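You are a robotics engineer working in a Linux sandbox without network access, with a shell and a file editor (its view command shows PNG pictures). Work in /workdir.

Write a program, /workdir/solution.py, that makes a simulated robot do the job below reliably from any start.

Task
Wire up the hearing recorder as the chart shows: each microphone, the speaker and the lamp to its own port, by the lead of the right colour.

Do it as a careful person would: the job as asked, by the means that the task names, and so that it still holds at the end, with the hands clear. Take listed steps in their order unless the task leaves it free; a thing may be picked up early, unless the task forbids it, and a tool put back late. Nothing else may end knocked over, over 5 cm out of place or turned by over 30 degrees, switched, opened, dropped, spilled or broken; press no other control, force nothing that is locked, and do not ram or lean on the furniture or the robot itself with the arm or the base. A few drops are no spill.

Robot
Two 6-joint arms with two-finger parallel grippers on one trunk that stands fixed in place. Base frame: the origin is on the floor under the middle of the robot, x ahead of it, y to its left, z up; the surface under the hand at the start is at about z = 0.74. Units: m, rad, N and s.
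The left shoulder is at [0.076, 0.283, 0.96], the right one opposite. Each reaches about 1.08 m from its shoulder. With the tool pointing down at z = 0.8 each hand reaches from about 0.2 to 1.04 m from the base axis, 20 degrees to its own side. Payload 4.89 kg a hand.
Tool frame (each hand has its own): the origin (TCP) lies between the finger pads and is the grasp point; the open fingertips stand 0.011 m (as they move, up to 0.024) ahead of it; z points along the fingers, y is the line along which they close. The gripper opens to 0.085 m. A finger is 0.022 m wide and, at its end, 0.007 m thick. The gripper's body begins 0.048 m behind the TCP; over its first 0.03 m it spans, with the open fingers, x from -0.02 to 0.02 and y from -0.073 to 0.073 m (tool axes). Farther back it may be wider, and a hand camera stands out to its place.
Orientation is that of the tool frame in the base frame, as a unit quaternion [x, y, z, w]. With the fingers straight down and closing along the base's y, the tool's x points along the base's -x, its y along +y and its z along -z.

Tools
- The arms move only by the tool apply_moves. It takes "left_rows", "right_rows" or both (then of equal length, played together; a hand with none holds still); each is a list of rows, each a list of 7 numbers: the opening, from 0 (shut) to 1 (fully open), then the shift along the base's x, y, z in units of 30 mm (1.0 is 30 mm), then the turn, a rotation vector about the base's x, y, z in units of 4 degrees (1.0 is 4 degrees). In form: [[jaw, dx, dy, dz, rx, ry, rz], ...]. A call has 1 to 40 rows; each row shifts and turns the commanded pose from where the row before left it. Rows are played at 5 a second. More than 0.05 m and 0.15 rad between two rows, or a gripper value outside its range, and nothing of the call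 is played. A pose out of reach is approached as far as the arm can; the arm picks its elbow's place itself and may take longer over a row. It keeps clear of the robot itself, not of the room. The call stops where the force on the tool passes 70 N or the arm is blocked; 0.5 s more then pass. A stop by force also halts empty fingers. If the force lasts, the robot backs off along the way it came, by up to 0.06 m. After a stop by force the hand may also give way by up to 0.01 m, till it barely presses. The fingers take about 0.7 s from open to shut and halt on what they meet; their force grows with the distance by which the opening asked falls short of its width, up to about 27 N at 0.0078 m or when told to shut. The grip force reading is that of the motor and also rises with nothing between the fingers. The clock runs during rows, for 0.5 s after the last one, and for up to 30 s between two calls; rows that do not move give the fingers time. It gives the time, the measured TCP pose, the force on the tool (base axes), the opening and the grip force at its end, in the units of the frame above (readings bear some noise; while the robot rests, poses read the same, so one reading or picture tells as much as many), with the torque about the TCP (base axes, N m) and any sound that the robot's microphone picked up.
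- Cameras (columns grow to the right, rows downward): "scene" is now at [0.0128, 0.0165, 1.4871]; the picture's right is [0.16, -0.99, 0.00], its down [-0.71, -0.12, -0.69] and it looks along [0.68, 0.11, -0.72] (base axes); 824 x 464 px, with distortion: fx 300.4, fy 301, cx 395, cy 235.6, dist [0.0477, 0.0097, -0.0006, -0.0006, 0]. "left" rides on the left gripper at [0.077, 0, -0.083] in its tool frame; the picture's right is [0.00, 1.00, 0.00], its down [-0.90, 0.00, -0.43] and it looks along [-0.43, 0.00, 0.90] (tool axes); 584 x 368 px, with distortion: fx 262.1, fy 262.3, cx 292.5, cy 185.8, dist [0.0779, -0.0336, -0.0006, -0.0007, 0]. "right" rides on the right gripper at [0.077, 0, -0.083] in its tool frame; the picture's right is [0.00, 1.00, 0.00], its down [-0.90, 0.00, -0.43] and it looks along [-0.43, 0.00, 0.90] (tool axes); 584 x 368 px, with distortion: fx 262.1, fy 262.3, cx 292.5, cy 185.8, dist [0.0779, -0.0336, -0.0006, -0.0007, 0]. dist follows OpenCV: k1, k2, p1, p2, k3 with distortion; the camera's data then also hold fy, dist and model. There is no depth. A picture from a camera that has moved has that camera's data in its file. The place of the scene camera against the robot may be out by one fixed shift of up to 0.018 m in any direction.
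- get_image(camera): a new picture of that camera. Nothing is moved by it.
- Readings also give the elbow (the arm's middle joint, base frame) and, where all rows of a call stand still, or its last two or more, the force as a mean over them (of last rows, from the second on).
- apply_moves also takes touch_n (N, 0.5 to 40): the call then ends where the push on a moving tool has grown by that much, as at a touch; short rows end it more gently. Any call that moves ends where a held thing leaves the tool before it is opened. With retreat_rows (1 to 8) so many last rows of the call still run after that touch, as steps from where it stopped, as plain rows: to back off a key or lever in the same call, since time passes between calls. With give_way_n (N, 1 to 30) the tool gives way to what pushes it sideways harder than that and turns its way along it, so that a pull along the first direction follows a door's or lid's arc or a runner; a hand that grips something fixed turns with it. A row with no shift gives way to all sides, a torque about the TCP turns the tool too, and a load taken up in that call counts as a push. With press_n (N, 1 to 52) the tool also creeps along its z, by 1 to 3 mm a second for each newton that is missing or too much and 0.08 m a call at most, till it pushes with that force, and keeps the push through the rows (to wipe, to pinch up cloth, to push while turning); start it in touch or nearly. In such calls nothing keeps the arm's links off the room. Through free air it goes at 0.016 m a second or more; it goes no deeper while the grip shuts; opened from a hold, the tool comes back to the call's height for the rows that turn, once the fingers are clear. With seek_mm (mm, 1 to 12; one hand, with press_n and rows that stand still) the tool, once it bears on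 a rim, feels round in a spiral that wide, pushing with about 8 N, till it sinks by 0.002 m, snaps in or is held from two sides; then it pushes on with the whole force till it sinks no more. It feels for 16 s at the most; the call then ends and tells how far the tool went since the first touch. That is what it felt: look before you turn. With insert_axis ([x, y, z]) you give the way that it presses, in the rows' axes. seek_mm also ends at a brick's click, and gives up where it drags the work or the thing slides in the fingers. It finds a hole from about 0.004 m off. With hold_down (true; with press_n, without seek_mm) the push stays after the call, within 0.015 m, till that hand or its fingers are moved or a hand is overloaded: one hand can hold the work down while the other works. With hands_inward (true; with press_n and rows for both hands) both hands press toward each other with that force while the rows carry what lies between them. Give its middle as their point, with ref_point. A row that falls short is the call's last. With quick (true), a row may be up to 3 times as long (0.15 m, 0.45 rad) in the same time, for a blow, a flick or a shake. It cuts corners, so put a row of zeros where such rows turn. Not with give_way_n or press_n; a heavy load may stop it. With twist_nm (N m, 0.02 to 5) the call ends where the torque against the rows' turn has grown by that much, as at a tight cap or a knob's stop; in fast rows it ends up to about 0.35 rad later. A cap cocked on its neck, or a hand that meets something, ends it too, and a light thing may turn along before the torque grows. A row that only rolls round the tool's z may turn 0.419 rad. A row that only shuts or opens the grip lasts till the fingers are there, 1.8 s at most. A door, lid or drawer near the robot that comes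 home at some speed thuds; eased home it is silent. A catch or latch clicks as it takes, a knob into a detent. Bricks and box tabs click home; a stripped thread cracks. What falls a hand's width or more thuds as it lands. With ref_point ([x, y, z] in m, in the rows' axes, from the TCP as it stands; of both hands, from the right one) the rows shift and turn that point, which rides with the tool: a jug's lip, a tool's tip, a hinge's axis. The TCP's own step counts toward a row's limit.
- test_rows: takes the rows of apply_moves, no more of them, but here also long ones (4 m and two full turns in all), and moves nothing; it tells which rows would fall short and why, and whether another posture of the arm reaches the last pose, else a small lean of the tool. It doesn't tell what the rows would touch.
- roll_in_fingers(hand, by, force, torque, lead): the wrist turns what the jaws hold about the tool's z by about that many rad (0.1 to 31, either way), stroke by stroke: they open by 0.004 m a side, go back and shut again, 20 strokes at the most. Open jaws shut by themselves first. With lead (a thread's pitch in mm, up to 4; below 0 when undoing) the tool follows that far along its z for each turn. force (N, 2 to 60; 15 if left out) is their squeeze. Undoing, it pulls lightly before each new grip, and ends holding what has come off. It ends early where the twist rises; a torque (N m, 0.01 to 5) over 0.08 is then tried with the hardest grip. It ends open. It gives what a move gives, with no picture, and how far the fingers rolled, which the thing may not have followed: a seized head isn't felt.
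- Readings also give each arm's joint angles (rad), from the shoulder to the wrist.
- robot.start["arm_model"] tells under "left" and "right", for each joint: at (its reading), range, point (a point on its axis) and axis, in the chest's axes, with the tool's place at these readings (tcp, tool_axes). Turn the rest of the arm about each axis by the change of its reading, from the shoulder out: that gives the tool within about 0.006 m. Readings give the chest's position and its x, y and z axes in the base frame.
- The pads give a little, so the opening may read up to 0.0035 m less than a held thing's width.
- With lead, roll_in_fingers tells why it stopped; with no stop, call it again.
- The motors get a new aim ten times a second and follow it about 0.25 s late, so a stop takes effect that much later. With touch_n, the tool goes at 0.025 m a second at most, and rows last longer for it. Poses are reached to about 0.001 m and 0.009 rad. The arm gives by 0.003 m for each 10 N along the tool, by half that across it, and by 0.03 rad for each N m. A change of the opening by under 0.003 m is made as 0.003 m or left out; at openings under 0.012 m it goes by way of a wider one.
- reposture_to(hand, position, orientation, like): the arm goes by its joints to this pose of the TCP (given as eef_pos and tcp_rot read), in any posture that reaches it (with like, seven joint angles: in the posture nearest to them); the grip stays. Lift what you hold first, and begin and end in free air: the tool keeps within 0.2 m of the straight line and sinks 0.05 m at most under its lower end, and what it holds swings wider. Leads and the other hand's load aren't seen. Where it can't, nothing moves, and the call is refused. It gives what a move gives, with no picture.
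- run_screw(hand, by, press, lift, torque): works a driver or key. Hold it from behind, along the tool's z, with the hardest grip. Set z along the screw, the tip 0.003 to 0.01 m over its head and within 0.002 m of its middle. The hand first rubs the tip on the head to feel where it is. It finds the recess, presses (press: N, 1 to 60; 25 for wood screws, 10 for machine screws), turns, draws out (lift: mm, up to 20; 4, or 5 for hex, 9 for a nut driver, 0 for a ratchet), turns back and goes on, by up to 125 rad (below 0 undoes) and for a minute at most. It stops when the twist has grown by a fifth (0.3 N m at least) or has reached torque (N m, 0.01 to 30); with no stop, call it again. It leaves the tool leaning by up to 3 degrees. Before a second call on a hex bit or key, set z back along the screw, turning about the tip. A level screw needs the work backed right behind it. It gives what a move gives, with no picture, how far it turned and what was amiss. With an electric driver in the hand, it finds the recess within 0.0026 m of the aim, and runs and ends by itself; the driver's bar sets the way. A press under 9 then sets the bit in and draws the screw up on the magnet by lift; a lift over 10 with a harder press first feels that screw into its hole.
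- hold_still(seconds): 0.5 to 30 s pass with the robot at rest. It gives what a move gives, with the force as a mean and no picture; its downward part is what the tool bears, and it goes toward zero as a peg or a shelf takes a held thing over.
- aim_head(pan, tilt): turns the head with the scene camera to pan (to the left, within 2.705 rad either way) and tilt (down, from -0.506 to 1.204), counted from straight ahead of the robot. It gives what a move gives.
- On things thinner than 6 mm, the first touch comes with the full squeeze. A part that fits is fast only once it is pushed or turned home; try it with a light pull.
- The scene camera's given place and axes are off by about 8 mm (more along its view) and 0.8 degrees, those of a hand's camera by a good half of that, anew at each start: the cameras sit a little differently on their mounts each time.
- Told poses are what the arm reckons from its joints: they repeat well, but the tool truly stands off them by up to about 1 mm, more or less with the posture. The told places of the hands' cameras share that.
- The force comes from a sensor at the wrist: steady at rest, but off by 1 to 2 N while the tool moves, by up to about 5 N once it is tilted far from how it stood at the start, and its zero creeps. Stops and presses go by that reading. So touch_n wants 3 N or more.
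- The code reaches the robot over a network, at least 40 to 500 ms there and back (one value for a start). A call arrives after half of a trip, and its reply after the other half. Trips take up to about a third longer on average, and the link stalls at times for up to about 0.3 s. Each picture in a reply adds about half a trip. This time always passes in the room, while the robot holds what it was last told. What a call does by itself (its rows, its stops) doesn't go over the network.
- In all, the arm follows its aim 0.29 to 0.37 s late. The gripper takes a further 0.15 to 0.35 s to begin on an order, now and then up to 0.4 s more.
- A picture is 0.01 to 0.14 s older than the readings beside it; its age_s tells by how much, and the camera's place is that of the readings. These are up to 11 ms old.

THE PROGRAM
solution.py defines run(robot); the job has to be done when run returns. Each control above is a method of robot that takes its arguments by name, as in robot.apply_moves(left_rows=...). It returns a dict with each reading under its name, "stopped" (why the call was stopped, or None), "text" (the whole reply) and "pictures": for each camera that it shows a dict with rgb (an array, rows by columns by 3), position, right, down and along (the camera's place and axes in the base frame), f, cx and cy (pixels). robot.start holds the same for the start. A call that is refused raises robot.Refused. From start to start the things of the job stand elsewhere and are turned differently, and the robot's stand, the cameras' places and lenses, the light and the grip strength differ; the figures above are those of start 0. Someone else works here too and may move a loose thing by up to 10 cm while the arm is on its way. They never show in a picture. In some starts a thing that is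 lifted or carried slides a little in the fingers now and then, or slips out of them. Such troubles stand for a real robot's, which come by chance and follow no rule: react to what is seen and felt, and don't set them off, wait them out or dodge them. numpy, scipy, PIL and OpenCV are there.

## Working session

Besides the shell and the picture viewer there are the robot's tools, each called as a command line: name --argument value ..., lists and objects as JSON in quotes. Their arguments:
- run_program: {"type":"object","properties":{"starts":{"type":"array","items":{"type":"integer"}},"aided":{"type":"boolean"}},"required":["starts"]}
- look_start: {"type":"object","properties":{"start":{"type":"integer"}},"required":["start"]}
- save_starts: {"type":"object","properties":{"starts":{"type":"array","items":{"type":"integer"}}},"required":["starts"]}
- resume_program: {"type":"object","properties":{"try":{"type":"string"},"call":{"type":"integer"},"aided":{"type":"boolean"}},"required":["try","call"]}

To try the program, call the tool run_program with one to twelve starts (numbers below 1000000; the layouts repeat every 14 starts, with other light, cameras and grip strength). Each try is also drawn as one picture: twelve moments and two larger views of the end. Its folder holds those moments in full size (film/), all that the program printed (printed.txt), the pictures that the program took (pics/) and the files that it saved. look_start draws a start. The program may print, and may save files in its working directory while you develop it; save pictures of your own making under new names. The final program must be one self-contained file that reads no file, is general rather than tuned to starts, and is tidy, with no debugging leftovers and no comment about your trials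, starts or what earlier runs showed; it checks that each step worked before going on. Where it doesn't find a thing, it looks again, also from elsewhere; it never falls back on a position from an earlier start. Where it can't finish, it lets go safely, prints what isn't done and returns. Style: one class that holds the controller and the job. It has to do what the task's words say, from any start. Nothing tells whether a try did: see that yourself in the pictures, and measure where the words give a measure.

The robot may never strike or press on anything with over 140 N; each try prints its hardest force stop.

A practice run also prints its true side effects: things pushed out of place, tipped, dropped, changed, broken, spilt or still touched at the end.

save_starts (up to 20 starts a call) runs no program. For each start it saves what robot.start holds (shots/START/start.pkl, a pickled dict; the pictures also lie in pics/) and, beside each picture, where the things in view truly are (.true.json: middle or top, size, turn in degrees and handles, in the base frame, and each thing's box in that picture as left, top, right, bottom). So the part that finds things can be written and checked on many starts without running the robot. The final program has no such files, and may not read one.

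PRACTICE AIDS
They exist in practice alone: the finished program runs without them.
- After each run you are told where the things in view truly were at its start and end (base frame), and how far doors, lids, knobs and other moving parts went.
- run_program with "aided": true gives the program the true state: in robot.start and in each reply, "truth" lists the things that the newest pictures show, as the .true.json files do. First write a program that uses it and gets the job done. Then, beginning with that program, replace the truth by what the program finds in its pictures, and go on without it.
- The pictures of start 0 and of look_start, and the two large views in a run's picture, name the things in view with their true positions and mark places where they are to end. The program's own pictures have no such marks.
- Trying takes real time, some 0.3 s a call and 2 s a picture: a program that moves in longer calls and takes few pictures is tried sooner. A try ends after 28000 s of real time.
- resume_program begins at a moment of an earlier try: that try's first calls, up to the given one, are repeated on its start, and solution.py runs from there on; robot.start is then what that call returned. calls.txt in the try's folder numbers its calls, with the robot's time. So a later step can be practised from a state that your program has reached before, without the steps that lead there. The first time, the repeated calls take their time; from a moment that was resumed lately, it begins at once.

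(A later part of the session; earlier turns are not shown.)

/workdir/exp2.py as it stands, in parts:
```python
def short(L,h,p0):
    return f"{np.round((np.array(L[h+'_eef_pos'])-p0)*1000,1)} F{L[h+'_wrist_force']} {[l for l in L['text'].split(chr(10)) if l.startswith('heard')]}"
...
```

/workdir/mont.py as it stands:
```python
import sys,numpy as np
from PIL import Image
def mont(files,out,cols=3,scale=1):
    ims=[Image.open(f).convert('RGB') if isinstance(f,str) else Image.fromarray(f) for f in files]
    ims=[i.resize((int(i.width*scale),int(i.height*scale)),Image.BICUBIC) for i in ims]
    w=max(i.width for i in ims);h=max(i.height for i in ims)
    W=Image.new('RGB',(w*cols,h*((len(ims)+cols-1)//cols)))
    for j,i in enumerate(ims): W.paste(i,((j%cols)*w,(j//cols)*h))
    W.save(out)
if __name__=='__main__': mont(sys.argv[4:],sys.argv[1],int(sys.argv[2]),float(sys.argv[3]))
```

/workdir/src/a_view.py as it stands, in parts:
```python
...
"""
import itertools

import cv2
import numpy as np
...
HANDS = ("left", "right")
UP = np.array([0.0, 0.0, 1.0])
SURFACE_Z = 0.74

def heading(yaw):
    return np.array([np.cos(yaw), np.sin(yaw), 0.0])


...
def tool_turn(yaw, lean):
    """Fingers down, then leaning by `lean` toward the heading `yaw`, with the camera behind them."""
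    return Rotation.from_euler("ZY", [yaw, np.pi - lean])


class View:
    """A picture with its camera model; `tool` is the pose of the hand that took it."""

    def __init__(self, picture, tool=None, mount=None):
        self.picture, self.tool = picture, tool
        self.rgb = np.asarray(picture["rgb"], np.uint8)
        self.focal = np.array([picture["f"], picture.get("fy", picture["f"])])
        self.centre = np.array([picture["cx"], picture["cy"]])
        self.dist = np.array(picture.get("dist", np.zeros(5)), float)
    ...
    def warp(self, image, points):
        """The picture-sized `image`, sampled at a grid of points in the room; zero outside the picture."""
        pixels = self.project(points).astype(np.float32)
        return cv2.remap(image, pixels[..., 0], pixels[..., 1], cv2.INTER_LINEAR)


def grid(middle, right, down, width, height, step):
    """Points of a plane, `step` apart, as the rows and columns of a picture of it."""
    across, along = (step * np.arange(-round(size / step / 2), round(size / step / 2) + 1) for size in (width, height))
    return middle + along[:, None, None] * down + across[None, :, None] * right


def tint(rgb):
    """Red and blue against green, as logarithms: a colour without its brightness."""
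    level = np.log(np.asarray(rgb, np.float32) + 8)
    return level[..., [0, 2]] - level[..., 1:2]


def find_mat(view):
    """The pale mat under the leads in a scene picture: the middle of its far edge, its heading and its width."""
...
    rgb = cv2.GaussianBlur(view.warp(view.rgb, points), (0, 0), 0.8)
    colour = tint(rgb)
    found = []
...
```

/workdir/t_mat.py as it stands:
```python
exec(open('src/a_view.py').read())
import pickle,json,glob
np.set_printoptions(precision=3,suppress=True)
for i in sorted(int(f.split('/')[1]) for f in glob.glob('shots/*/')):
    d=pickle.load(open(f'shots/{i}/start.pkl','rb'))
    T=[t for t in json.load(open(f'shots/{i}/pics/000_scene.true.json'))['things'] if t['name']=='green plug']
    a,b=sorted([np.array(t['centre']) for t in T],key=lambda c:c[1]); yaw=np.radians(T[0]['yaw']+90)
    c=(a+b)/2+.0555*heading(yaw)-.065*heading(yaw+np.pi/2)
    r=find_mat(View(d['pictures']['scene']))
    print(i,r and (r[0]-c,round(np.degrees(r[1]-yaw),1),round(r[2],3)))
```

View /workdir/v/a.png

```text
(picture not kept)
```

```bash
cd /workdir; python3 - <<'E'
s=open('src/a_view.py').read()
s=s[:s.index('def find_mat')]+'''def find_mat(view):
    """The pale mat under the leads in a scene picture: the middle of its far edge, its heading and its width."""
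    step = 0.004
    points = grid(np.array([0.8, 0, SURFACE_Z]), heading(np.pi / 2), heading(0), 2.0, 1.2, step)
    rgb = cv2.GaussianBlur(view.warp(view.rgb, points), (0, 0), 0.8)
    colour = tint(rgb)
    found = []
    for floor in (90, 120, 150):
        pale = ((rgb[..., 1] > floor) & (np.abs(colour - (0, -0.18)).max(-1) < 0.17)).astype(np.uint8)
        pale = cv2.morphologyEx(pale, cv2.MORPH_OPEN, np.ones((3, 3)))
        pale = cv2.morphologyEx(pale, cv2.MORPH_CLOSE, np.ones((3, 7)))
        parts, count = ndimage.label(cv2.morphologyEx(pale, cv2.MORPH_OPEN, np.ones((25, 15))))
        for label in range(1, count + 1):
            part = points[parts == label]
            bounds = {a: [np.percentile(part @ heading(b), [1, 99]) for b in (a, a + np.pi / 2)]
                      for a in np.radians(np.arange(-40, 40, 0.5))}
            yaw = min(bounds, key=lambda a: np.prod(np.diff(bounds[a])))
            (near, far), (right, left) = bounds[yaw]
            filled = len(part) * step ** 2 / ((far - near) * (left - right))
            if 0.15 < far - near < 0.35 and left - right > 0.6 and filled > 0.7:
                middle = far * heading(yaw) + (left + right) / 2 * heading(yaw + np.pi / 2) + SURFACE_Z * UP
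                found.append((filled * (left - right), middle, yaw, left - right))
    return max(found, key=lambda f: f[0])[1:] if found else None
'''
open('src/a_view.py','w').write(s)
E
time python3 t_mat.py | sed 's/np.float64//g;s/array//' | paste - - 
```

```text
0 (([ 0.032, -0.013, -0.016]), (0.0), (0.796))	1 (([ 0.04 ,  0.005, -0.016]), (0.0), (0.808))
2 (([-0.001,  0.022, -0.016]), (0.5), (0.788))	3 (([ 0.032,  0.014, -0.016]), (-0.5), (0.804))
4 (([ 0.013,  0.027, -0.016]), (-1.0), (0.797))	5 (([ 0.061,  0.012, -0.016]), (0.0), (0.796))
6 (([ 0.01 , -0.002, -0.016]), (-0.5), (0.785))	7 (([ 0.001, -0.026, -0.016]), (0.5), (0.781))
8 (([ 0.012,  0.013, -0.016]), (0.0), (0.784))	9 (([ 0.005,  0.001, -0.016]), (-1.5), (0.781))
10 (([ 0.021, -0.025, -0.016]), (-2.0), (0.794))	11 (([ 0.043, -0.013, -0.016]), (0.0), (0.792))
12 (([ 0.013,  0.002, -0.016]), (0.0), (0.8))	13 (([ 0.021,  0.003, -0.016]), (-0.5), (0.789))
14 (([ 0.001,  0.005, -0.016]), (1.0), (0.788))	15 (([ 0.028,  0.009, -0.016]), (0.0), (0.784))
16 (([ 0.036,  0.003, -0.016]), (0.0), (0.8))	17 (([ 0.036, -0.007, -0.016]), (-1.5), (0.8))
18 (([ 0.043, -0.001, -0.016]), (0.0), (0.792))	19 (([ 0.021, -0.026, -0.016]), (1.5), (0.802))
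20 (([ 0.04 ,  0.005, -0.016]), (0.0), (0.804))	21 (([-0.   ,  0.001, -0.016]), (0.0), (0.78))
22 (([ 0.021,  0.008, -0.016]), (-1.0), (0.798))	23 (([ 0.024,  0.005, -0.016]), (1.0), (0.796))
24 (([ 0.022, -0.002, -0.016]), (-0.5), (0.797))	25 (([ 0.043, -0.014, -0.016]), (-0.5), (0.784))
26 (([-0.003, -0.006, -0.016]), (0.0), (0.768))	27 (([ 0.023, -0.022, -0.016]), (-1.0), (0.78))
28 (([ 0.03 , -0.013, -0.016]), (-0.5), (0.796))	29 (([ 0.011, -0.008, -0.016]), (0.5), (0.79))
30 (([ 0.051,  0.005, -0.016]), (0.0), (0.812))	31 (([ 0.028,  0.007, -0.016]), (0.0), (0.788))
32 (([ 0.017, -0.01 , -0.016]), (-1.0), (0.794))	33 (([ 0.03 , -0.005, -0.016]), (1.5), (0.791))
34 (([ 0.008,  0.003, -0.016]), (0.0), (0.792))	35 (([ 0.016, -0.009, -0.016]), (0.0), (0.776))
36 (([ 0.004,  0.021, -0.016]), (0.0), (0.792))	37 (([ 0.005, -0.004, -0.016]), (0.0), (0.791))
38 (([ 0.029, -0.028, -0.016]), (-0.5), (0.793))	39 (([ 0.016, -0.021, -0.016]), (0.0), (0.784))
40 (([ 0.05 , -0.015, -0.016]), (-1.5), (0.812))	41 (([ 0.031, -0.016, -0.016]), (-1.0), (0.8))
42 (([-0.016,  0.005, -0.016]), (0.0), (0.776))	43 (([ 0.056,  0.008, -0.016]), (-0.5), (0.81))
44 (([ 0.024,  0.005, -0.016]), (0.0), (0.796))	45 (([ 0.024, -0.014, -0.016]), (-0.5), (0.788))
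46 (([ 0.022, -0.016, -0.016]), (1.5), (0.795))	47 (([ 0.07 , -0.002, -0.016]), (-1.5), (0.805))
48 (([ 0.075, -0.008, -0.016]), (-0.5), (0.829))	49 (([ 0.051, -0.002, -0.016]), (1.0), (0.802))
50 (([ 0.02 , -0.001, -0.016]), (0.0), (0.804))	51 (([ 0.019, -0.012, -0.016]), (-2.5), (0.784))
52 (([ 0.03 ,  0.01 , -0.016]), (-2.0), (0.788))	53 (([ 0.031, -0.022, -0.016]), (0.5), (0.805))
54 (([-0.003,  0.006, -0.016]), (0.0), (0.792))	55 (([ 0.013, -0.014, -0.016]), (-0.5), (0.793))
56 (([ 0.022, -0.012, -0.016]), (-0.5), (0.794))	57 (([ 0.004, -0.001, -0.016]), (0.0), (0.772))
58 (([ 0.027, -0.001, -0.016]), (1.0), (0.797))	59 (([ 0.024, -0.007, -0.016]), (0.0), (0.8))
real	0m13.299s
user	0m12.798s
sys	0m0.565s
```

```bash
cd /workdir; df -h . | tail -1; python3 - <<'E'
s=open('src/a_view.py').read()
head=s[:s.index('class View')].replace("import itertools\n","import itertools\nfrom types import SimpleNamespace\n")
tail=s[s.index('def grid'):].replace("view.warp(view.rgb, points)","warp(view, view.rgb, points)")
mid='''def make_view(picture, mount=np.zeros(6), tool=None):
    """A picture with its camera model.

    `mount` corrects the told camera pose by a shift and a turn in the camera's own axes;
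    `tool` is the pose of the hand that took the picture.
    """
    axes = np.array([picture[key] for key in ("right", "down", "along")], float)
    return SimpleNamespace(
        picture=picture, tool=tool, rgb=np.asarray(picture["rgb"], np.uint8),
        position=np.array(picture["position"], float) + mount[:3] @ axes,
        axes=Rotation.from_rotvec(mount[3:]).as_matrix().T @ axes,
        focal=np.array([picture["f"], picture.get("fy", picture["f"])]),
        centre=np.array([picture["cx"], picture["cy"]]),
        dist=np.array(picture.get("dist", np.zeros(5)), float))


def project(view, points):
    local = (np.asarray(points) - view.position) @ view.axes.T
    flat = np.clip(local[..., :2] / np.maximum(local[..., 2:], 1e-3), -3, 3)
    x, y = flat[..., 0], flat[..., 1]
    k1, k2, p1, p2, k3 = view.dist
    r2 = np.minimum(x * x + y * y, 2.5)
    gain = 1 + r2 * (k1 + r2 * (k2 + r2 * k3))
    bent = [x * gain + 2 * p1 * x * y + p2 * (r2 + 2 * x * x), y * gain + p1 * (r2 + 2 * y * y) + 2 * p2 * x * y]
    return np.stack(bent, -1) * view.focal + view.centre


def rays(view, pixels):
    flat = (np.asarray(pixels, float).reshape(-1, 1, 2) - view.centre) / view.focal
    flat = cv2.undistortPoints(flat, np.eye(3), view.dist).reshape(-1, 2)
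    ways = np.c_[flat, np.ones(len(flat))] @ view.axes
    return ways / np.linalg.norm(ways, axis=1, keepdims=True)


def on_plane(view, pixels, point, normal):
    ways = rays(view, pixels)
    return view.position + ways * ((point - view.position) @ normal / (ways @ normal))[:, None]


def warp(view, image, points):
    """The picture-sized `image`, sampled at a grid of points in the room; zero outside the picture."""
    pixels = project(view, points).astype(np.float32)
    return cv2.remap(image, pixels[..., 0], pixels[..., 1], cv2.INTER_LINEAR)


'''
tail=tail.replace('''def find_mat(view)''','''def is_pale(rgb, floor):
    """Where a picture has the mat's pale grey-green and is brighter than `floor`."""
    return (rgb[..., 1] > floor) & (np.abs(tint(rgb) - (0, -0.18)).max(-1) < 0.17)


def find_mat(view)''').replace("    colour = tint(rgb)\n","").replace('''        pale = ((rgb[..., 1] > floor) & (np.abs(colour - (0, -0.18)).max(-1) < 0.17)).astype(np.uint8)
        pale = cv2.morphologyEx(pale, cv2.MORPH_OPEN''','''        pale = cv2.morphologyEx(is_pale(rgb, floor).astype(np.uint8), cv2.MORPH_OPEN''')
tail+='''

def find_mat_edge(view, guess, yaw):
    """The point of the mat's far edge that lies ahead of or behind `guess`, from a hand picture."""
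    points = grid(guess - 0.04 * heading(yaw), heading(yaw + np.pi / 2), heading(yaw), 0.3, 0.26, 0.002)
    share = is_pale(warp(view, view.rgb, points), 70).mean(1)
    drop = np.array([share[row - 25:row].mean() - share[row:row + 6].mean() for row in range(25, len(share) - 6)])
    good = np.flatnonzero(drop > 0.4)
    if not len(good):
        return None
    return points[25 + good[0] + drop[good[0]:good[0] + 8].argmax()].mean(0)
'''
open('src/a_view.py','w').write(head+mid+tail)
E
cat > src/m_ctl.py <<'E'


class Wiring:
    """Drives the two arms and does the job."""

    def __init__(self, robot):
        self.robot = robot
        self.reply = robot.start
        self.aim = {hand: self.pose(hand) for hand in HANDS}
        self.jaw = dict.fromkeys(HANDS, 1.0)
        self.mount = {hand: np.zeros(6) for hand in HANDS}
        self.sounds = []

    # Controller

    def pose(self, hand):
        return np.array(self.reply[f"{hand}_eef_pos"]), Rotation.from_quat(self.reply[f"{hand}_tcp_rot"])

    def force(self, hand):
        return np.array(self.reply[f"{hand}_wrist_force"])

    def play(self, hand, poses, rest=0, **options):
        """Takes the hand through the poses, one a row, then rests for some rows. False if it was stopped."""
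        poses = list(poses)
        poses += [poses[-1] if poses else self.aim[hand]] * rest
        for first in range(0, len(poses), MAX_ROWS):
            path = [self.aim[hand]] + poses[first:first + MAX_ROWS]
            self.reply = self.robot.apply_moves(**{f"{hand}_rows": to_rows(path, self.jaw[hand])}, **options)
            self.sounds += [line for line in self.reply["text"].splitlines() if line.startswith("heard")]
            place, turn = self.pose(hand)
            if self.reply["stopped"]:
                self.aim[hand] = nearest_on_path(path, place) if "row's line" in self.reply["stopped"] else (place, turn)
                return False
            self.aim[hand] = path[-1]
        return True

    def move(self, hand, *stops, step=0.035, rest=0, **options):
        """Goes through the poses `stops` on straight lines. False if it was stopped or fell short."""
        poses = [pose for a, b in zip((self.aim[hand],) + stops, stops) for pose in between(a, b, step)]
        if not self.play(hand, poses, rest, **options):
            return False
        place, turn = self.pose(hand)
        if np.linalg.norm(place - stops[-1][0]) > 0.006 or (turn * stops[-1][1].inv()).magnitude() > 0.05:
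            self.aim[hand] = place, turn
            return False
        return True

    def set_jaw(self, hand, width):
        self.jaw[hand] = width / JAW_SPAN
        self.play(hand, [], rest=3)
        return self.reply[f"{hand}_grip_width"]

    def look(self, camera):
        self.reply = self.robot.get_image(camera=camera)
        picture = self.reply["pictures"][camera]
        if camera == "scene":
            return make_view(picture)
        return make_view(picture, self.mount[camera], self.pose(camera))
E
cat > src/b_path.py <<'E'


# Paths

def between(start, end, step):
    """Poses from `start` (left out) to `end`, easing in and out, at most about `step` apart."""
    shift, swing = end[0] - start[0], (end[1] * start[1].inv()).as_rotvec()
    count = int(np.ceil(1.3 * max(np.linalg.norm(shift) / step, np.linalg.norm(swing) / 0.13, 0.1)))
    even = np.arange(1, count + 1) / count
    shares = even - 0.3 * np.sin(2 * np.pi * even) / (2 * np.pi)
    return [(start[0] + share * shift, Rotation.from_rotvec(share * swing) * start[1]) for share in shares]


def to_rows(path, jaw):
    return [[float(jaw), *map(float, (b[0] - a[0]) / 0.03), *map(float, (b[1] * a[1].inv()).as_rotvec(degrees=True) / 4)]
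            for a, b in zip(path, path[1:])]


def nearest_on_path(path, place):
    fine = [pose for a, b in zip(path, path[1:]) for pose in between(a, b, 0.0002)]
    return min(fine, key=lambda pose: np.linalg.norm(pose[0] - place))
E
sed -i 's/^SURFACE_Z = 0.74/SURFACE_Z = 0.74\nMAX_ROWS = 40\nJAW_SPAN = 0.085/' src/a_view.py
cat > src/z_dev.py <<'E'


import pickle, sys
def log(*a):
    with open('log.txt', 'a') as f: print(*a, file=f)
np.set_printoptions(precision=4, suppress=True, linewidth=200)
class Dev(Wiring):
    n = 0
    def look(self, camera, tag=None):
        v = super().look(camera)
        tag = tag or sys._getframe(1).f_code.co_name
        p = dict(v.picture); p['rgb'] = cv2.imencode('.png', v.rgb)[1]
        Dev.n += 1
        with open('views.pkl', 'ab') as f:
            pickle.dump(dict(n=Dev.n, tag=tag, cam=camera, pic=p, tool=v.tool, mount=self.mount.get(camera), truth=self.reply.get('truth'), width=self.reply.get(camera + '_grip_width'), ctx=getattr(self, 'ctx', None)), f)
        log('  look', Dev.n, camera, tag)
        return v
    def play(self, hand, poses, rest=0, **o):
        r = super().play(hand, poses, rest, **o); L = self.reply
        f = sys._getframe(1); f = f.f_back if f.f_code.co_name in ('move', 'set_jaw') else f
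        log('   ', L['time'], f.f_code.co_name, hand[0], 'at', np.array(L[hand + '_eef_pos']), 'err', np.round(1000 * (self.pose(hand)[0] - self.aim[hand][0]), 1), 'F', L[hand + '_wrist_force'], 'T', L[hand + '_torque'], 'w', L[hand + '_grip_width'], (L['stopped'] or '')[:140], [l for l in L['text'].splitlines() if not l.startswith(('left', 'right', 'chest', 'head', 'time', 'stopped'))] or '')
        return r
E
cat > exp3.py <<'E'
def run(robot):
    c=Dev(robot)
    mid,yaw,width=find_mat(make_view(robot.start['pictures']['scene']))
    fw,sd=heading(yaw),heading(yaw+np.pi/2)
    E={}
    for h,sg in zip(HANDS,(1,-1)):
        c.move(h,(mid-.26*fw+sg*.3*sd+.26*UP,tool_turn(yaw,0)))
    for h,sg in zip(HANDS,(1,-1)):
        c.move(h,(mid-.15*fw+sg*.2*sd+.2*UP,tool_turn(yaw,np.radians(12))),rest=1)
        v=c.look(h,'over'); E[h]=find_mat_edge(v,mid+sg*.2*sd,yaw); log(E[h]); log(list(c.reply))
        c.move(h,(E[h]-.23*fw+.13*UP,tool_turn(yaw,0)),rest=1); c.look(h,'finger')
        c.move(h,(E[h]-.23*fw+sg*.04*sd+.10*UP,tool_turn(yaw,0)),rest=1); c.look(h,'finger')
        c.move(h,(mid-.3*fw+sg*.38*sd+.24*UP,tool_turn(yaw,0)))
    d=E['left']-E['right']; yaw=np.arctan2(d[1],d[0])-np.pi/2; mid=(E['left']+E['right'])/2
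    fw,sd=heading(yaw),heading(yaw+np.pi/2); log('frame',mid,np.degrees(yaw))
    for h,sg in zip(HANDS,(1,-1)):
        for k,s in enumerate([.36,.28,.2,.12,.05,-.02]):
            b,z,l,y=[(.05,.09,35,0),(.055,.10,25,-12*sg),(.05,.09,35,0),(.055,.10,25,12*sg),(.05,.09,35,0),(.055,.10,30,-12*sg)][k]
            c.move(h,(mid-b*fw+sg*s*sd+z*UP,tool_turn(yaw+np.radians(y),np.radians(l))),rest=2); c.look(h,'station')
        c.move(h,(mid-.08*fw+.24*UP,tool_turn(yaw,np.radians(55))),rest=1); c.look(h,'chart')
        c.move(h,(mid+.0*fw+.26*UP,tool_turn(yaw,np.radians(55))),rest=1); c.look(h,'chart')
        c.move(h,(mid-.1*fw+.26*UP,tool_turn(yaw,np.radians(40))),(mid-.3*fw+sg*.38*sd+.24*UP,tool_turn(yaw,0)))
E
cat src/a_view.py src/b_path.py src/m_ctl.py src/z_dev.py exp3.py > solution.py
```

```text
/dev/vda        252G  1.8G   80G   3% /
```

run_program --starts '[0]' --aided true

```text
start 0: the program crashed; ended at 6 s after 4 calls; force stops 0; side effects: none; picture: runs/010_start0/film.png
truly, at the start (base frame, m): red lead middle [0.668, 0.27, 0.753]; red plug middle [0.777, 0.234, 0.756], turned -90.0 degrees; red plug middle [0.777, 0.306, 0.756], turned -90.0 degrees; blue lead middle [0.668, 0.4, 0.753]; blue plug middle [0.777, 0.364, 0.756], turned -90.0 degrees; blue plug middle [0.777, 0.436, 0.756], turned -90.0 degrees; green lead middle [0.668, 0.14, 0.753]; green plug middle [0.777, 0.104, 0.756], turned -90.0 degrees; green plug middle [0.777, 0.176, 0.756], turned -90.0 degrees; yellow lead middle [0.668, 0.01, 0.753]; yellow plug middle [0.777, 0.046, 0.756], turned -90.0 degrees; yellow plug middle [0.777, -0.026, 0.756], turned -90.0 degrees; white lead middle [0.668, -0.25, 0.753]; white plug middle [0.778, -0.214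, 0.756], turned -90.0 degrees; white plug middle [0.778, -0.286, 0.756], turned -90.0 degrees; orange lead middle [0.668, -0.12, 0.753]
truly, at the end (base frame, m): red lead middle [0.668, 0.27, 0.753]; red plug middle [0.777, 0.234, 0.756], turned -90.0 degrees; red plug middle [0.777, 0.306, 0.756], turned -90.0 degrees; blue lead middle [0.668, 0.4, 0.753]; blue plug middle [0.777, 0.364, 0.756], turned -90.0 degrees; blue plug middle [0.777, 0.436, 0.756], turned -90.0 degrees; green lead middle [0.668, 0.14, 0.753]; green plug middle [0.777, 0.104, 0.756], turned -90.0 degrees; green plug middle [0.777, 0.176, 0.756], turned -90.0 degrees; yellow lead middle [0.668, 0.01, 0.753]; yellow plug middle [0.777, 0.046, 0.756], turned -90.0 degrees; yellow plug middle [0.777, -0.026, 0.756], turned -90.0 degrees; white lead middle [0.668, -0.25, 0.753]; white plug middle [0.778, -0.214, 0.756], turned -90.0 degrees; white plug middle [0.778, -0.286, 0.756], turned -90.0 degrees; orange lead middle [0.668, -0.12, 0.753]
Traceback (most recent call last):
  File "solution.py", line 239, in run
    v=c.look(h,'over'); E[h]=find_mat_edge(v,mid+sg*.2*sd,yaw); log(E[h]); log(list(c.reply))
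  File "solution.py", line 217, in look
    v = super().look(camera)
  File "solution.py", line 207, in look
    return make_view(picture, self.mount[camera], self.pose(camera))
                                                  ~~~~~~~~~^^^^^^^^
  File "solution.py", line 166, in pose
    return np.array(self.reply[f"{hand}_eef_pos"]), Rotation.from_quat(self.reply[f"{hand}_tcp_rot"])
                    ~~~~~~~~~~^^^^^^^^^^^^^^^^^^^
KeyError: 'left_eef_pos'
```

```bash
cd /workdir; cat > dev.py <<'E'
import pickle,glob,cv2,numpy as np
from mont import mont
np.set_printoptions(precision=4,suppress=True,linewidth=200)
def load(run):
    out=[]
    with open(run+'/views.pkl','rb') as f:
        while True:
            try: d=pickle.load(f)
            except EOFError: break
            d['pic']['rgb']=cv2.imdecode(d['pic']['rgb'],-1); out.append(d)
    return out
def up(rgb,g=1): return (255*(rgb[::-1,::-1]/255.)**g).astype(np.uint8)
E
grep -v look runs/008_start0/log.txt | cut -c1-160 | head -40; python3 -c "
from dev import *
D=load('runs/008_start0'); mont([up(d['pic']['rgb']) for d in D if d['cam']=='left'],'v/a.png',4,.7)"
```

```text
grep: runs/008_start0/log.txt: No such file or directory
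Traceback (most recent call last):
  File "<string>", line 3, in <module>
    D=load('runs/008_start0'); mont([up(d['pic']['rgb']) for d in D if d['cam']=='left'],'v/a.png',4,.7)
  File "/workdir/dev.py", line 6, in load
    with open(run+'/views.pkl','rb') as f:
         ~~~~^^^^^^^^^^^^^^^^^^^^^^^
FileNotFoundError: [Errno 2] No such file or directory: 'runs/008_start0/views.pkl'
```

View /workdir/v/a.png

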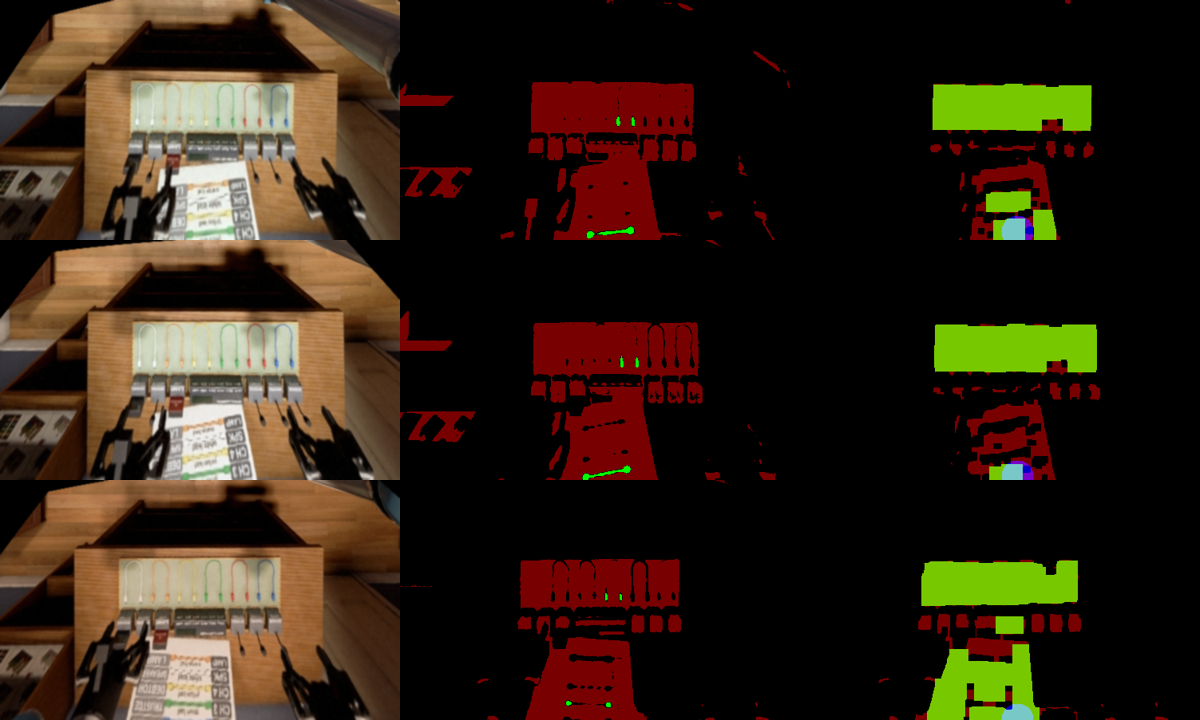

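```bash
cd /workdir; rm v/*.png; python3 - <<'E'
s=open('src/m_ctl.py').read()
s=s.replace('''        self.reply = self.robot.get_image(camera=camera)
        picture = self.reply["pictures"][camera]
''','''        picture = self.robot.get_image(camera=camera)["pictures"][camera]
''')
open('src/m_ctl.py','w').write(s)
s=open('src/z_dev.py').read()
s=s.replace("class Dev(Wiring):\n    n = 0\n",'''class Spy:
    def __init__(self, r): self.r = r; self.truth = None
    def __getattr__(self, k): return getattr(self.r, k)
    def get_image(self, **k):
        o = self.r.get_image(**k); self.truth = o.get('truth'); return o
class Dev(Wiring):
    n = 0
    def __init__(self, robot): super().__init__(Spy(robot))
''').replace("truth=self.reply.get('truth')","truth=self.robot.truth")
open('src/z_dev.py','w').write(s)
E
cat src/a_view.py src/b_path.py src/m_ctl.py src/z_dev.py exp3.py > solution.py
```

```text
(no output)
```

run_program --starts '[0]' --aided true

```text
start 0: the program ran to its end; ended at 67 s after 50 calls; force stops 0; side effects: none; picture: runs/011_start0/film.png
truly, at the start (base frame, m): red lead middle [0.668, 0.27, 0.753]; red plug middle [0.777, 0.234, 0.756], turned -90.0 degrees; red plug middle [0.777, 0.306, 0.756], turned -90.0 degrees; blue lead middle [0.668, 0.4, 0.753]; blue plug middle [0.777, 0.364, 0.756], turned -90.0 degrees; blue plug middle [0.777, 0.436, 0.756], turned -90.0 degrees; green lead middle [0.668, 0.14, 0.753]; green plug middle [0.777, 0.104, 0.756], turned -90.0 degrees; green plug middle [0.777, 0.176, 0.756], turned -90.0 degrees; yellow lead middle [0.668, 0.01, 0.753]; yellow plug middle [0.777, 0.046, 0.756], turned -90.0 degrees; yellow plug middle [0.777, -0.026, 0.756], turned -90.0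 degrees; white lead middle [0.668, -0.25, 0.753]; white plug middle [0.778, -0.214, 0.756], turned -90.0 degrees; white plug middle [0.778, -0.286, 0.756], turned -90.0 degrees; orange lead middle [0.668, -0.12, 0.753]
truly, at the end (base frame, m): red lead middle [0.668, 0.27, 0.753]; red plug middle [0.777, 0.234, 0.756], turned -90.0 degrees; red plug middle [0.777, 0.306, 0.756], turned -90.0 degrees; blue lead middle [0.668, 0.4, 0.753]; blue plug middle [0.777, 0.364, 0.756], turned -90.0 degrees; blue plug middle [0.777, 0.436, 0.756], turned -90.0 degrees; green lead middle [0.668, 0.14, 0.753]; green plug middle [0.777, 0.104, 0.756], turned -90.0 degrees; green plug middle [0.777, 0.176, 0.756], turned -90.0 degrees; yellow lead middle [0.668, 0.01, 0.753]; yellow plug middle [0.777, 0.046, 0.756], turned -90.0 degrees; yellow plug middle [0.777, -0.026, 0.756], turned -90.0 degrees; white lead middle [0.668, -0.25, 0.753]; white plug middle [0.778, -0.214, 0.756], turned -90.0 degrees; white plug middle [0.778, -0.286, 0.756], turned -90.0 degrees; orange lead middle [0.668, -0.12, 0.753]
```

```bash
cd /workdir; R=$(ls -d runs/* | tail -1); grep -v look $R/log.txt | cut -c1-160 | head -40; python3 -c "
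from dev import *
D=load('$R'); mont([up(d['pic']['rgb']) for d in D if d['cam']=='left'],'v/a.png',4,.7)"
```

```text
    1.4 run l at [0.6042 0.3615 1.0001] err [ 0.2 -0.5  0.1] F [-0.2, -0.1, 0.2] T [0.02, -0.02, 0.02] w 0.0851  
    3.5 run r at [ 0.604  -0.2382  0.9996] err [-0.  -0.2 -0.4] F [0.0, 0.2, 0.5] T [-0.04, 0.01, 0.03] w 0.0851  
    5.8 run l at [0.7145 0.2617 0.94  ] err [ 0.5 -0.3  0. ] F [-1.1, 0.1, -0.1] T [0.01, -0.13, 0.0] w 0.0851  
[0.844 0.262 0.74 ]
['stopped', 'text', 'time', 'left_eef_pos', 'left_tcp_rot', 'left_wrist_force', 'left_torque', 'left_grip_width', 'left_gripper_force', 'left_joint angles', 'le
    8.0 run l at [0.6142 0.2622 0.8701] err [0.2 0.2 0.1] F [-0.2, -0.1, 0.3] T [0.05, 0.0, 0.01] w 0.0851  
    9.6 run l at [0.6146 0.3018 0.84  ] err [ 0.6 -0.2  0. ] F [-0.3, -0.4, 0.1] T [0.08, -0.07, 0.0] w 0.0851  
    12.1 run l at [0.5639 0.4418 0.9801] err [-0.1 -0.2  0.1] F [-0.5, -0.2, -0.1] T [0.06, -0.08, 0.02] w 0.0851  
    14.3 run r at [ 0.7141 -0.138   0.9395] err [ 0.1 -0.  -0.5] F [0.0, -0.2, 0.3] T [0.03, 0.0, 0.02] w 0.0851  
[ 0.836 -0.138  0.74 ]
['stopped', 'text', 'time', 'left_eef_pos', 'left_tcp_rot', 'left_wrist_force', 'left_torque', 'left_grip_width', 'left_gripper_force', 'left_joint angles', 'le
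    16.6 run r at [ 0.6061 -0.1378  0.8698] err [ 0.1  0.2 -0.2] F [0.4, -0.1, 0.3] T [0.03, 0.05, 0.02] w 0.0851  
    18.1 run r at [ 0.6056 -0.1783  0.84  ] err [-0.4 -0.3  0. ] F [-0.4, -0.5, 0.0] T [0.08, -0.04, 0.01] w 0.0851  
    20.8 run r at [ 0.5636 -0.3181  0.9799] err [-0.4 -0.1 -0.1] F [-0.3, 0.7, 0.3] T [-0.1, -0.03, 0.0] w 0.0851  
frame [0.84  0.062 0.74 ] -1.1457628381749114
    24.2 run l at [0.7972 0.4231 0.8304] err [-0.   0.2  0.4] F [-0.9, 0.2, 0.2] T [0.05, -0.07, 0.01] w 0.0851  
    26.4 run l at [0.7911 0.3426 0.8403] err [ 0.5 -0.4  0.3] F [-0.6, 0.1, 0.0] T [0.07, -0.07, 0.0] w 0.0851  
    28.5 run l at [0.7943 0.2628 0.8304] err [ 0.3 -0.2  0.4] F [-1.1, 0.3, 0.0] T [0.05, -0.1, -0.01] w 0.0851  
    30.7 run l at [0.7879 0.1827 0.8404] err [ 0.5 -0.4  0.4] F [-1.0, 0.6, 0.1] T [-0.01, -0.09, -0.02] w 0.0851  
    32.7 run l at [0.7917 0.1125 0.8297] err [ 0.7 -0.5 -0.3] F [-0.9, 0.3, 0.2] T [0.06, -0.07, 0.0] w 0.0851  
    34.6 run l at [0.7846 0.0425 0.8402] err [-0.  -0.6  0.2] F [-0.5, 0.2, -0.2] T [0.04, -0.03, 0.02] w 0.0851  
    37.0 run l at [0.7605 0.0633 0.9804] err [ 0.5 -0.3  0.4] F [-1.0, 0.4, 0.2] T [0.08, -0.05, -0.02] w 0.0851  
    39.0 run l at [0.8407 0.0622 1.0002] err [0.7 0.2 0.2] F [-1.4, 0.6, 0.6] T [0.08, -0.03, -0.02] w 0.0851  
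    44.0 run l at [0.5482 0.4474 0.9802] err [ 0.5 -0.5  0.2] F [-0.5, 0.0, 0.1] T [0.05, -0.09, 0.02] w 0.0851  
    47.2 run r at [ 0.7823 -0.2971  0.8304] err [-0.5 -0.2  0.4] F [-0.4, 0.2, 1.7] T [-0.02, 0.11, 0.0] w 0.0851  
    49.3 run r at [ 0.779  -0.2173  0.8397] err [-0.4 -0.5 -0.3] F [-0.3, -0.2, 0.9] T [0.03, 0.01, 0.02] w 0.0851  
    51.5 run r at [ 0.7857 -0.1364  0.8303] err [-0.3  0.6  0.3] F [0.4, -0.1, 1.6] T [0.02, 0.18, 0.02] w 0.0851  
    53.7 run r at [ 0.7823 -0.0573  0.84  ] err [-0.3 -0.4  0. ] F [0.4, 0.4, 1.0] T [-0.03, 0.11, -0.03] w 0.0851  
    55.6 run r at [0.7886 0.0128 0.8298] err [-0.4 -0.2 -0.2] F [0.3, 0.2, 1.8] T [-0.03, 0.19, -0.01] w 0.0851  
    57.6 run r at [0.785  0.0824 0.8402] err [-0.4 -0.7  0.2] F [0.4, 0.0, 1.2] T [-0.01, 0.14, 0.02] w 0.0851  
    60.0 run r at [0.7592 0.0636 0.9798] err [-0.8  0.  -0.2] F [-0.1, 0.3, 1.3] T [-0.01, 0.18, -0.03] w 0.0851  
    62.0 run r at [0.8396 0.0618 0.9999] err [-0.4 -0.2 -0.1] F [-0.7, 0.5, 1.9] T [-0.03, 0.17, -0.04] w 0.0851  
    67.0 run r at [ 0.532  -0.3118  0.9797] err [-0.5  0.1 -0.3] F [-0.3, -0.1, 0.3] T [0.01, -0.03, 0.0] w 0.0851  
```

View /workdir/v/a.png

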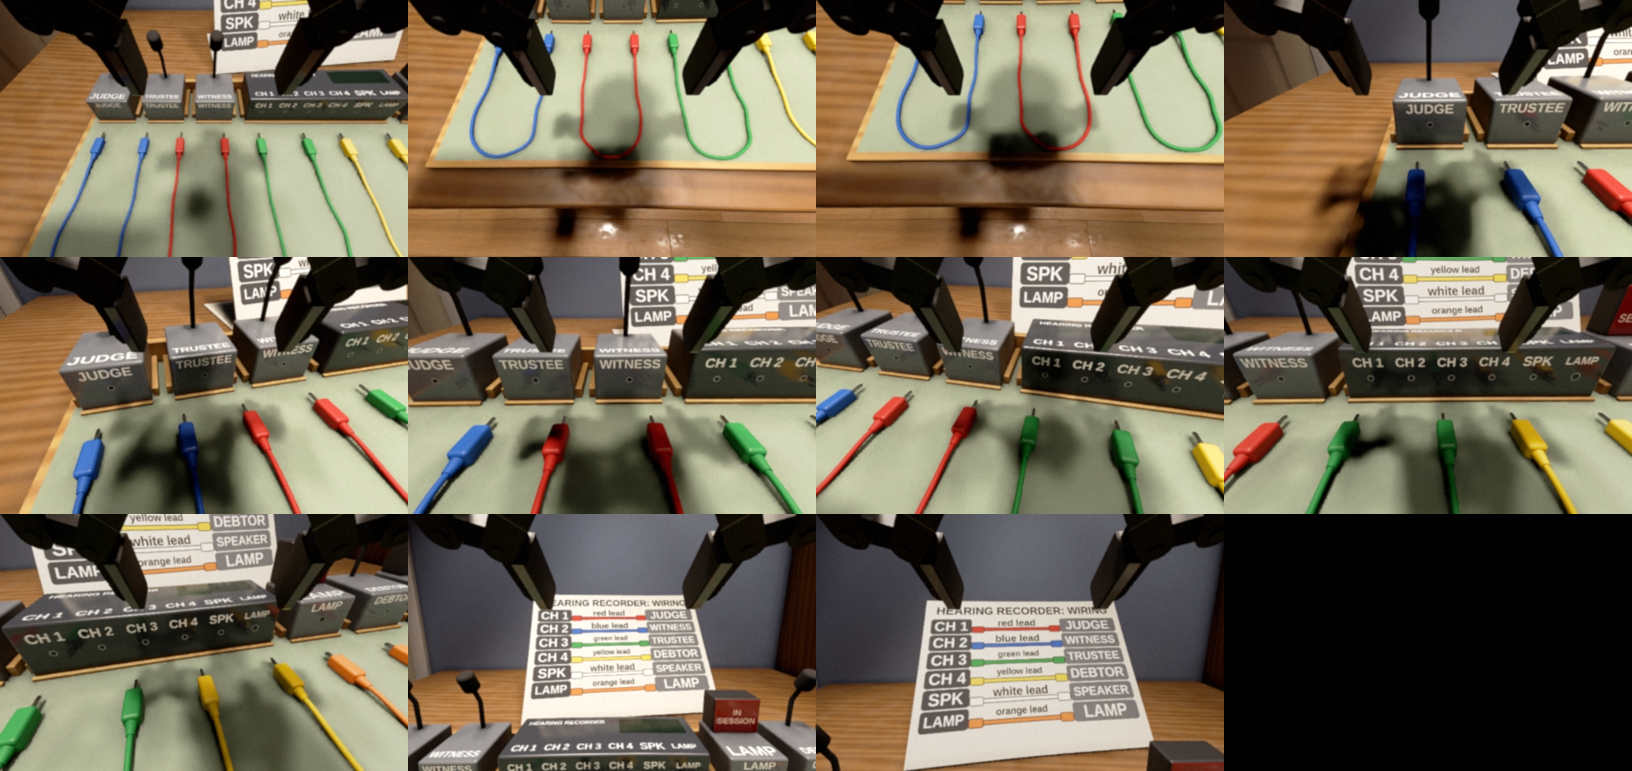

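```bash
cd /workdir; cat > t_col.py <<'E'
exec(open('src/a_view.py').read())
import pickle,json,glob
np.set_printoptions(precision=2,suppress=True,linewidth=200)
rows=[]
for i in sorted(int(f.split('/')[1]) for f in glob.glob('shots/*/')):
    d=pickle.load(open(f'shots/{i}/start.pkl','rb'))
    T=[t for t in json.load(open(f'shots/{i}/pics/000_scene.true.json'))['things'] if t['name']=='green plug']
    a,b=sorted([np.array(t['centre']) for t in T],key=lambda c:c[1]); yaw=np.radians(T[0]['yaw']+90)
    c=(a+b)/2+.0555*heading(yaw)-.065*heading(yaw+np.pi/2);c[2]=.75
    for cam in HANDS:
        v=make_view(d['pictures'][cam]); G=grid(c-.13*heading(yaw),heading(yaw+np.pi/2),heading(yaw),.7,.16,.004)
        m=warp(v,v.rgb,G).reshape(-1,3);ok=m.sum(1)>100;m=np.median(m[ok],0)
        g=v.rgb[...,1].astype(np.float32); hp=np.abs(g-cv2.GaussianBlur(g,(0,0),1.5)); noise=np.median(warp(v,hp,G).ravel()[ok])
        gr=lambda s:np.percentile(np.hypot(*np.gradient(cv2.GaussianBlur(g,(0,0),s))),99.7)
        rows.append([i,m[1],np.log(m[0]/m[1]),np.log(m[2]/m[1]),noise,gr(.4)/gr(2),v.focal[0]])
R=np.array(rows)
for k,n in enumerate(['bright','r','b','noise','sharp','f'],1):
    o=np.argsort(R[:,k]); print(n,[(int(R[j,0]),round(float(R[j,k]),2)) for j in np.r_[o[:4],o[-4:]]])
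E
python3 t_col.py
```

```text
bright [(52, 163.0), (35, 169.0), (33, 174.0), (29, 176.0), (56, 227.0), (30, 232.0), (17, 247.0), (54, 255.0)]
r [(19, -0.08), (14, -0.07), (59, -0.06), (28, -0.06), (16, 0.04), (49, 0.04), (28, 0.04), (14, 0.06)]
b [(16, -0.27), (35, -0.22), (33, -0.22), (1, -0.21), (10, -0.13), (55, -0.12), (23, -0.12), (54, -0.04)]
noise [(54, 0.48), (41, 0.67), (40, 0.69), (58, 0.71), (55, 2.1), (52, 2.13), (39, 2.14), (37, 2.15)]
sharp [(57, 1.63), (50, 1.65), (40, 1.69), (43, 1.76), (8, 2.95), (1, 2.98), (11, 3.03), (25, 3.03)]
f [(0, 262.1), (0, 262.1), (1, 262.1), (1, 262.1), (58, 262.1), (58, 262.1), (59, 262.1), (59, 262.1)]
```

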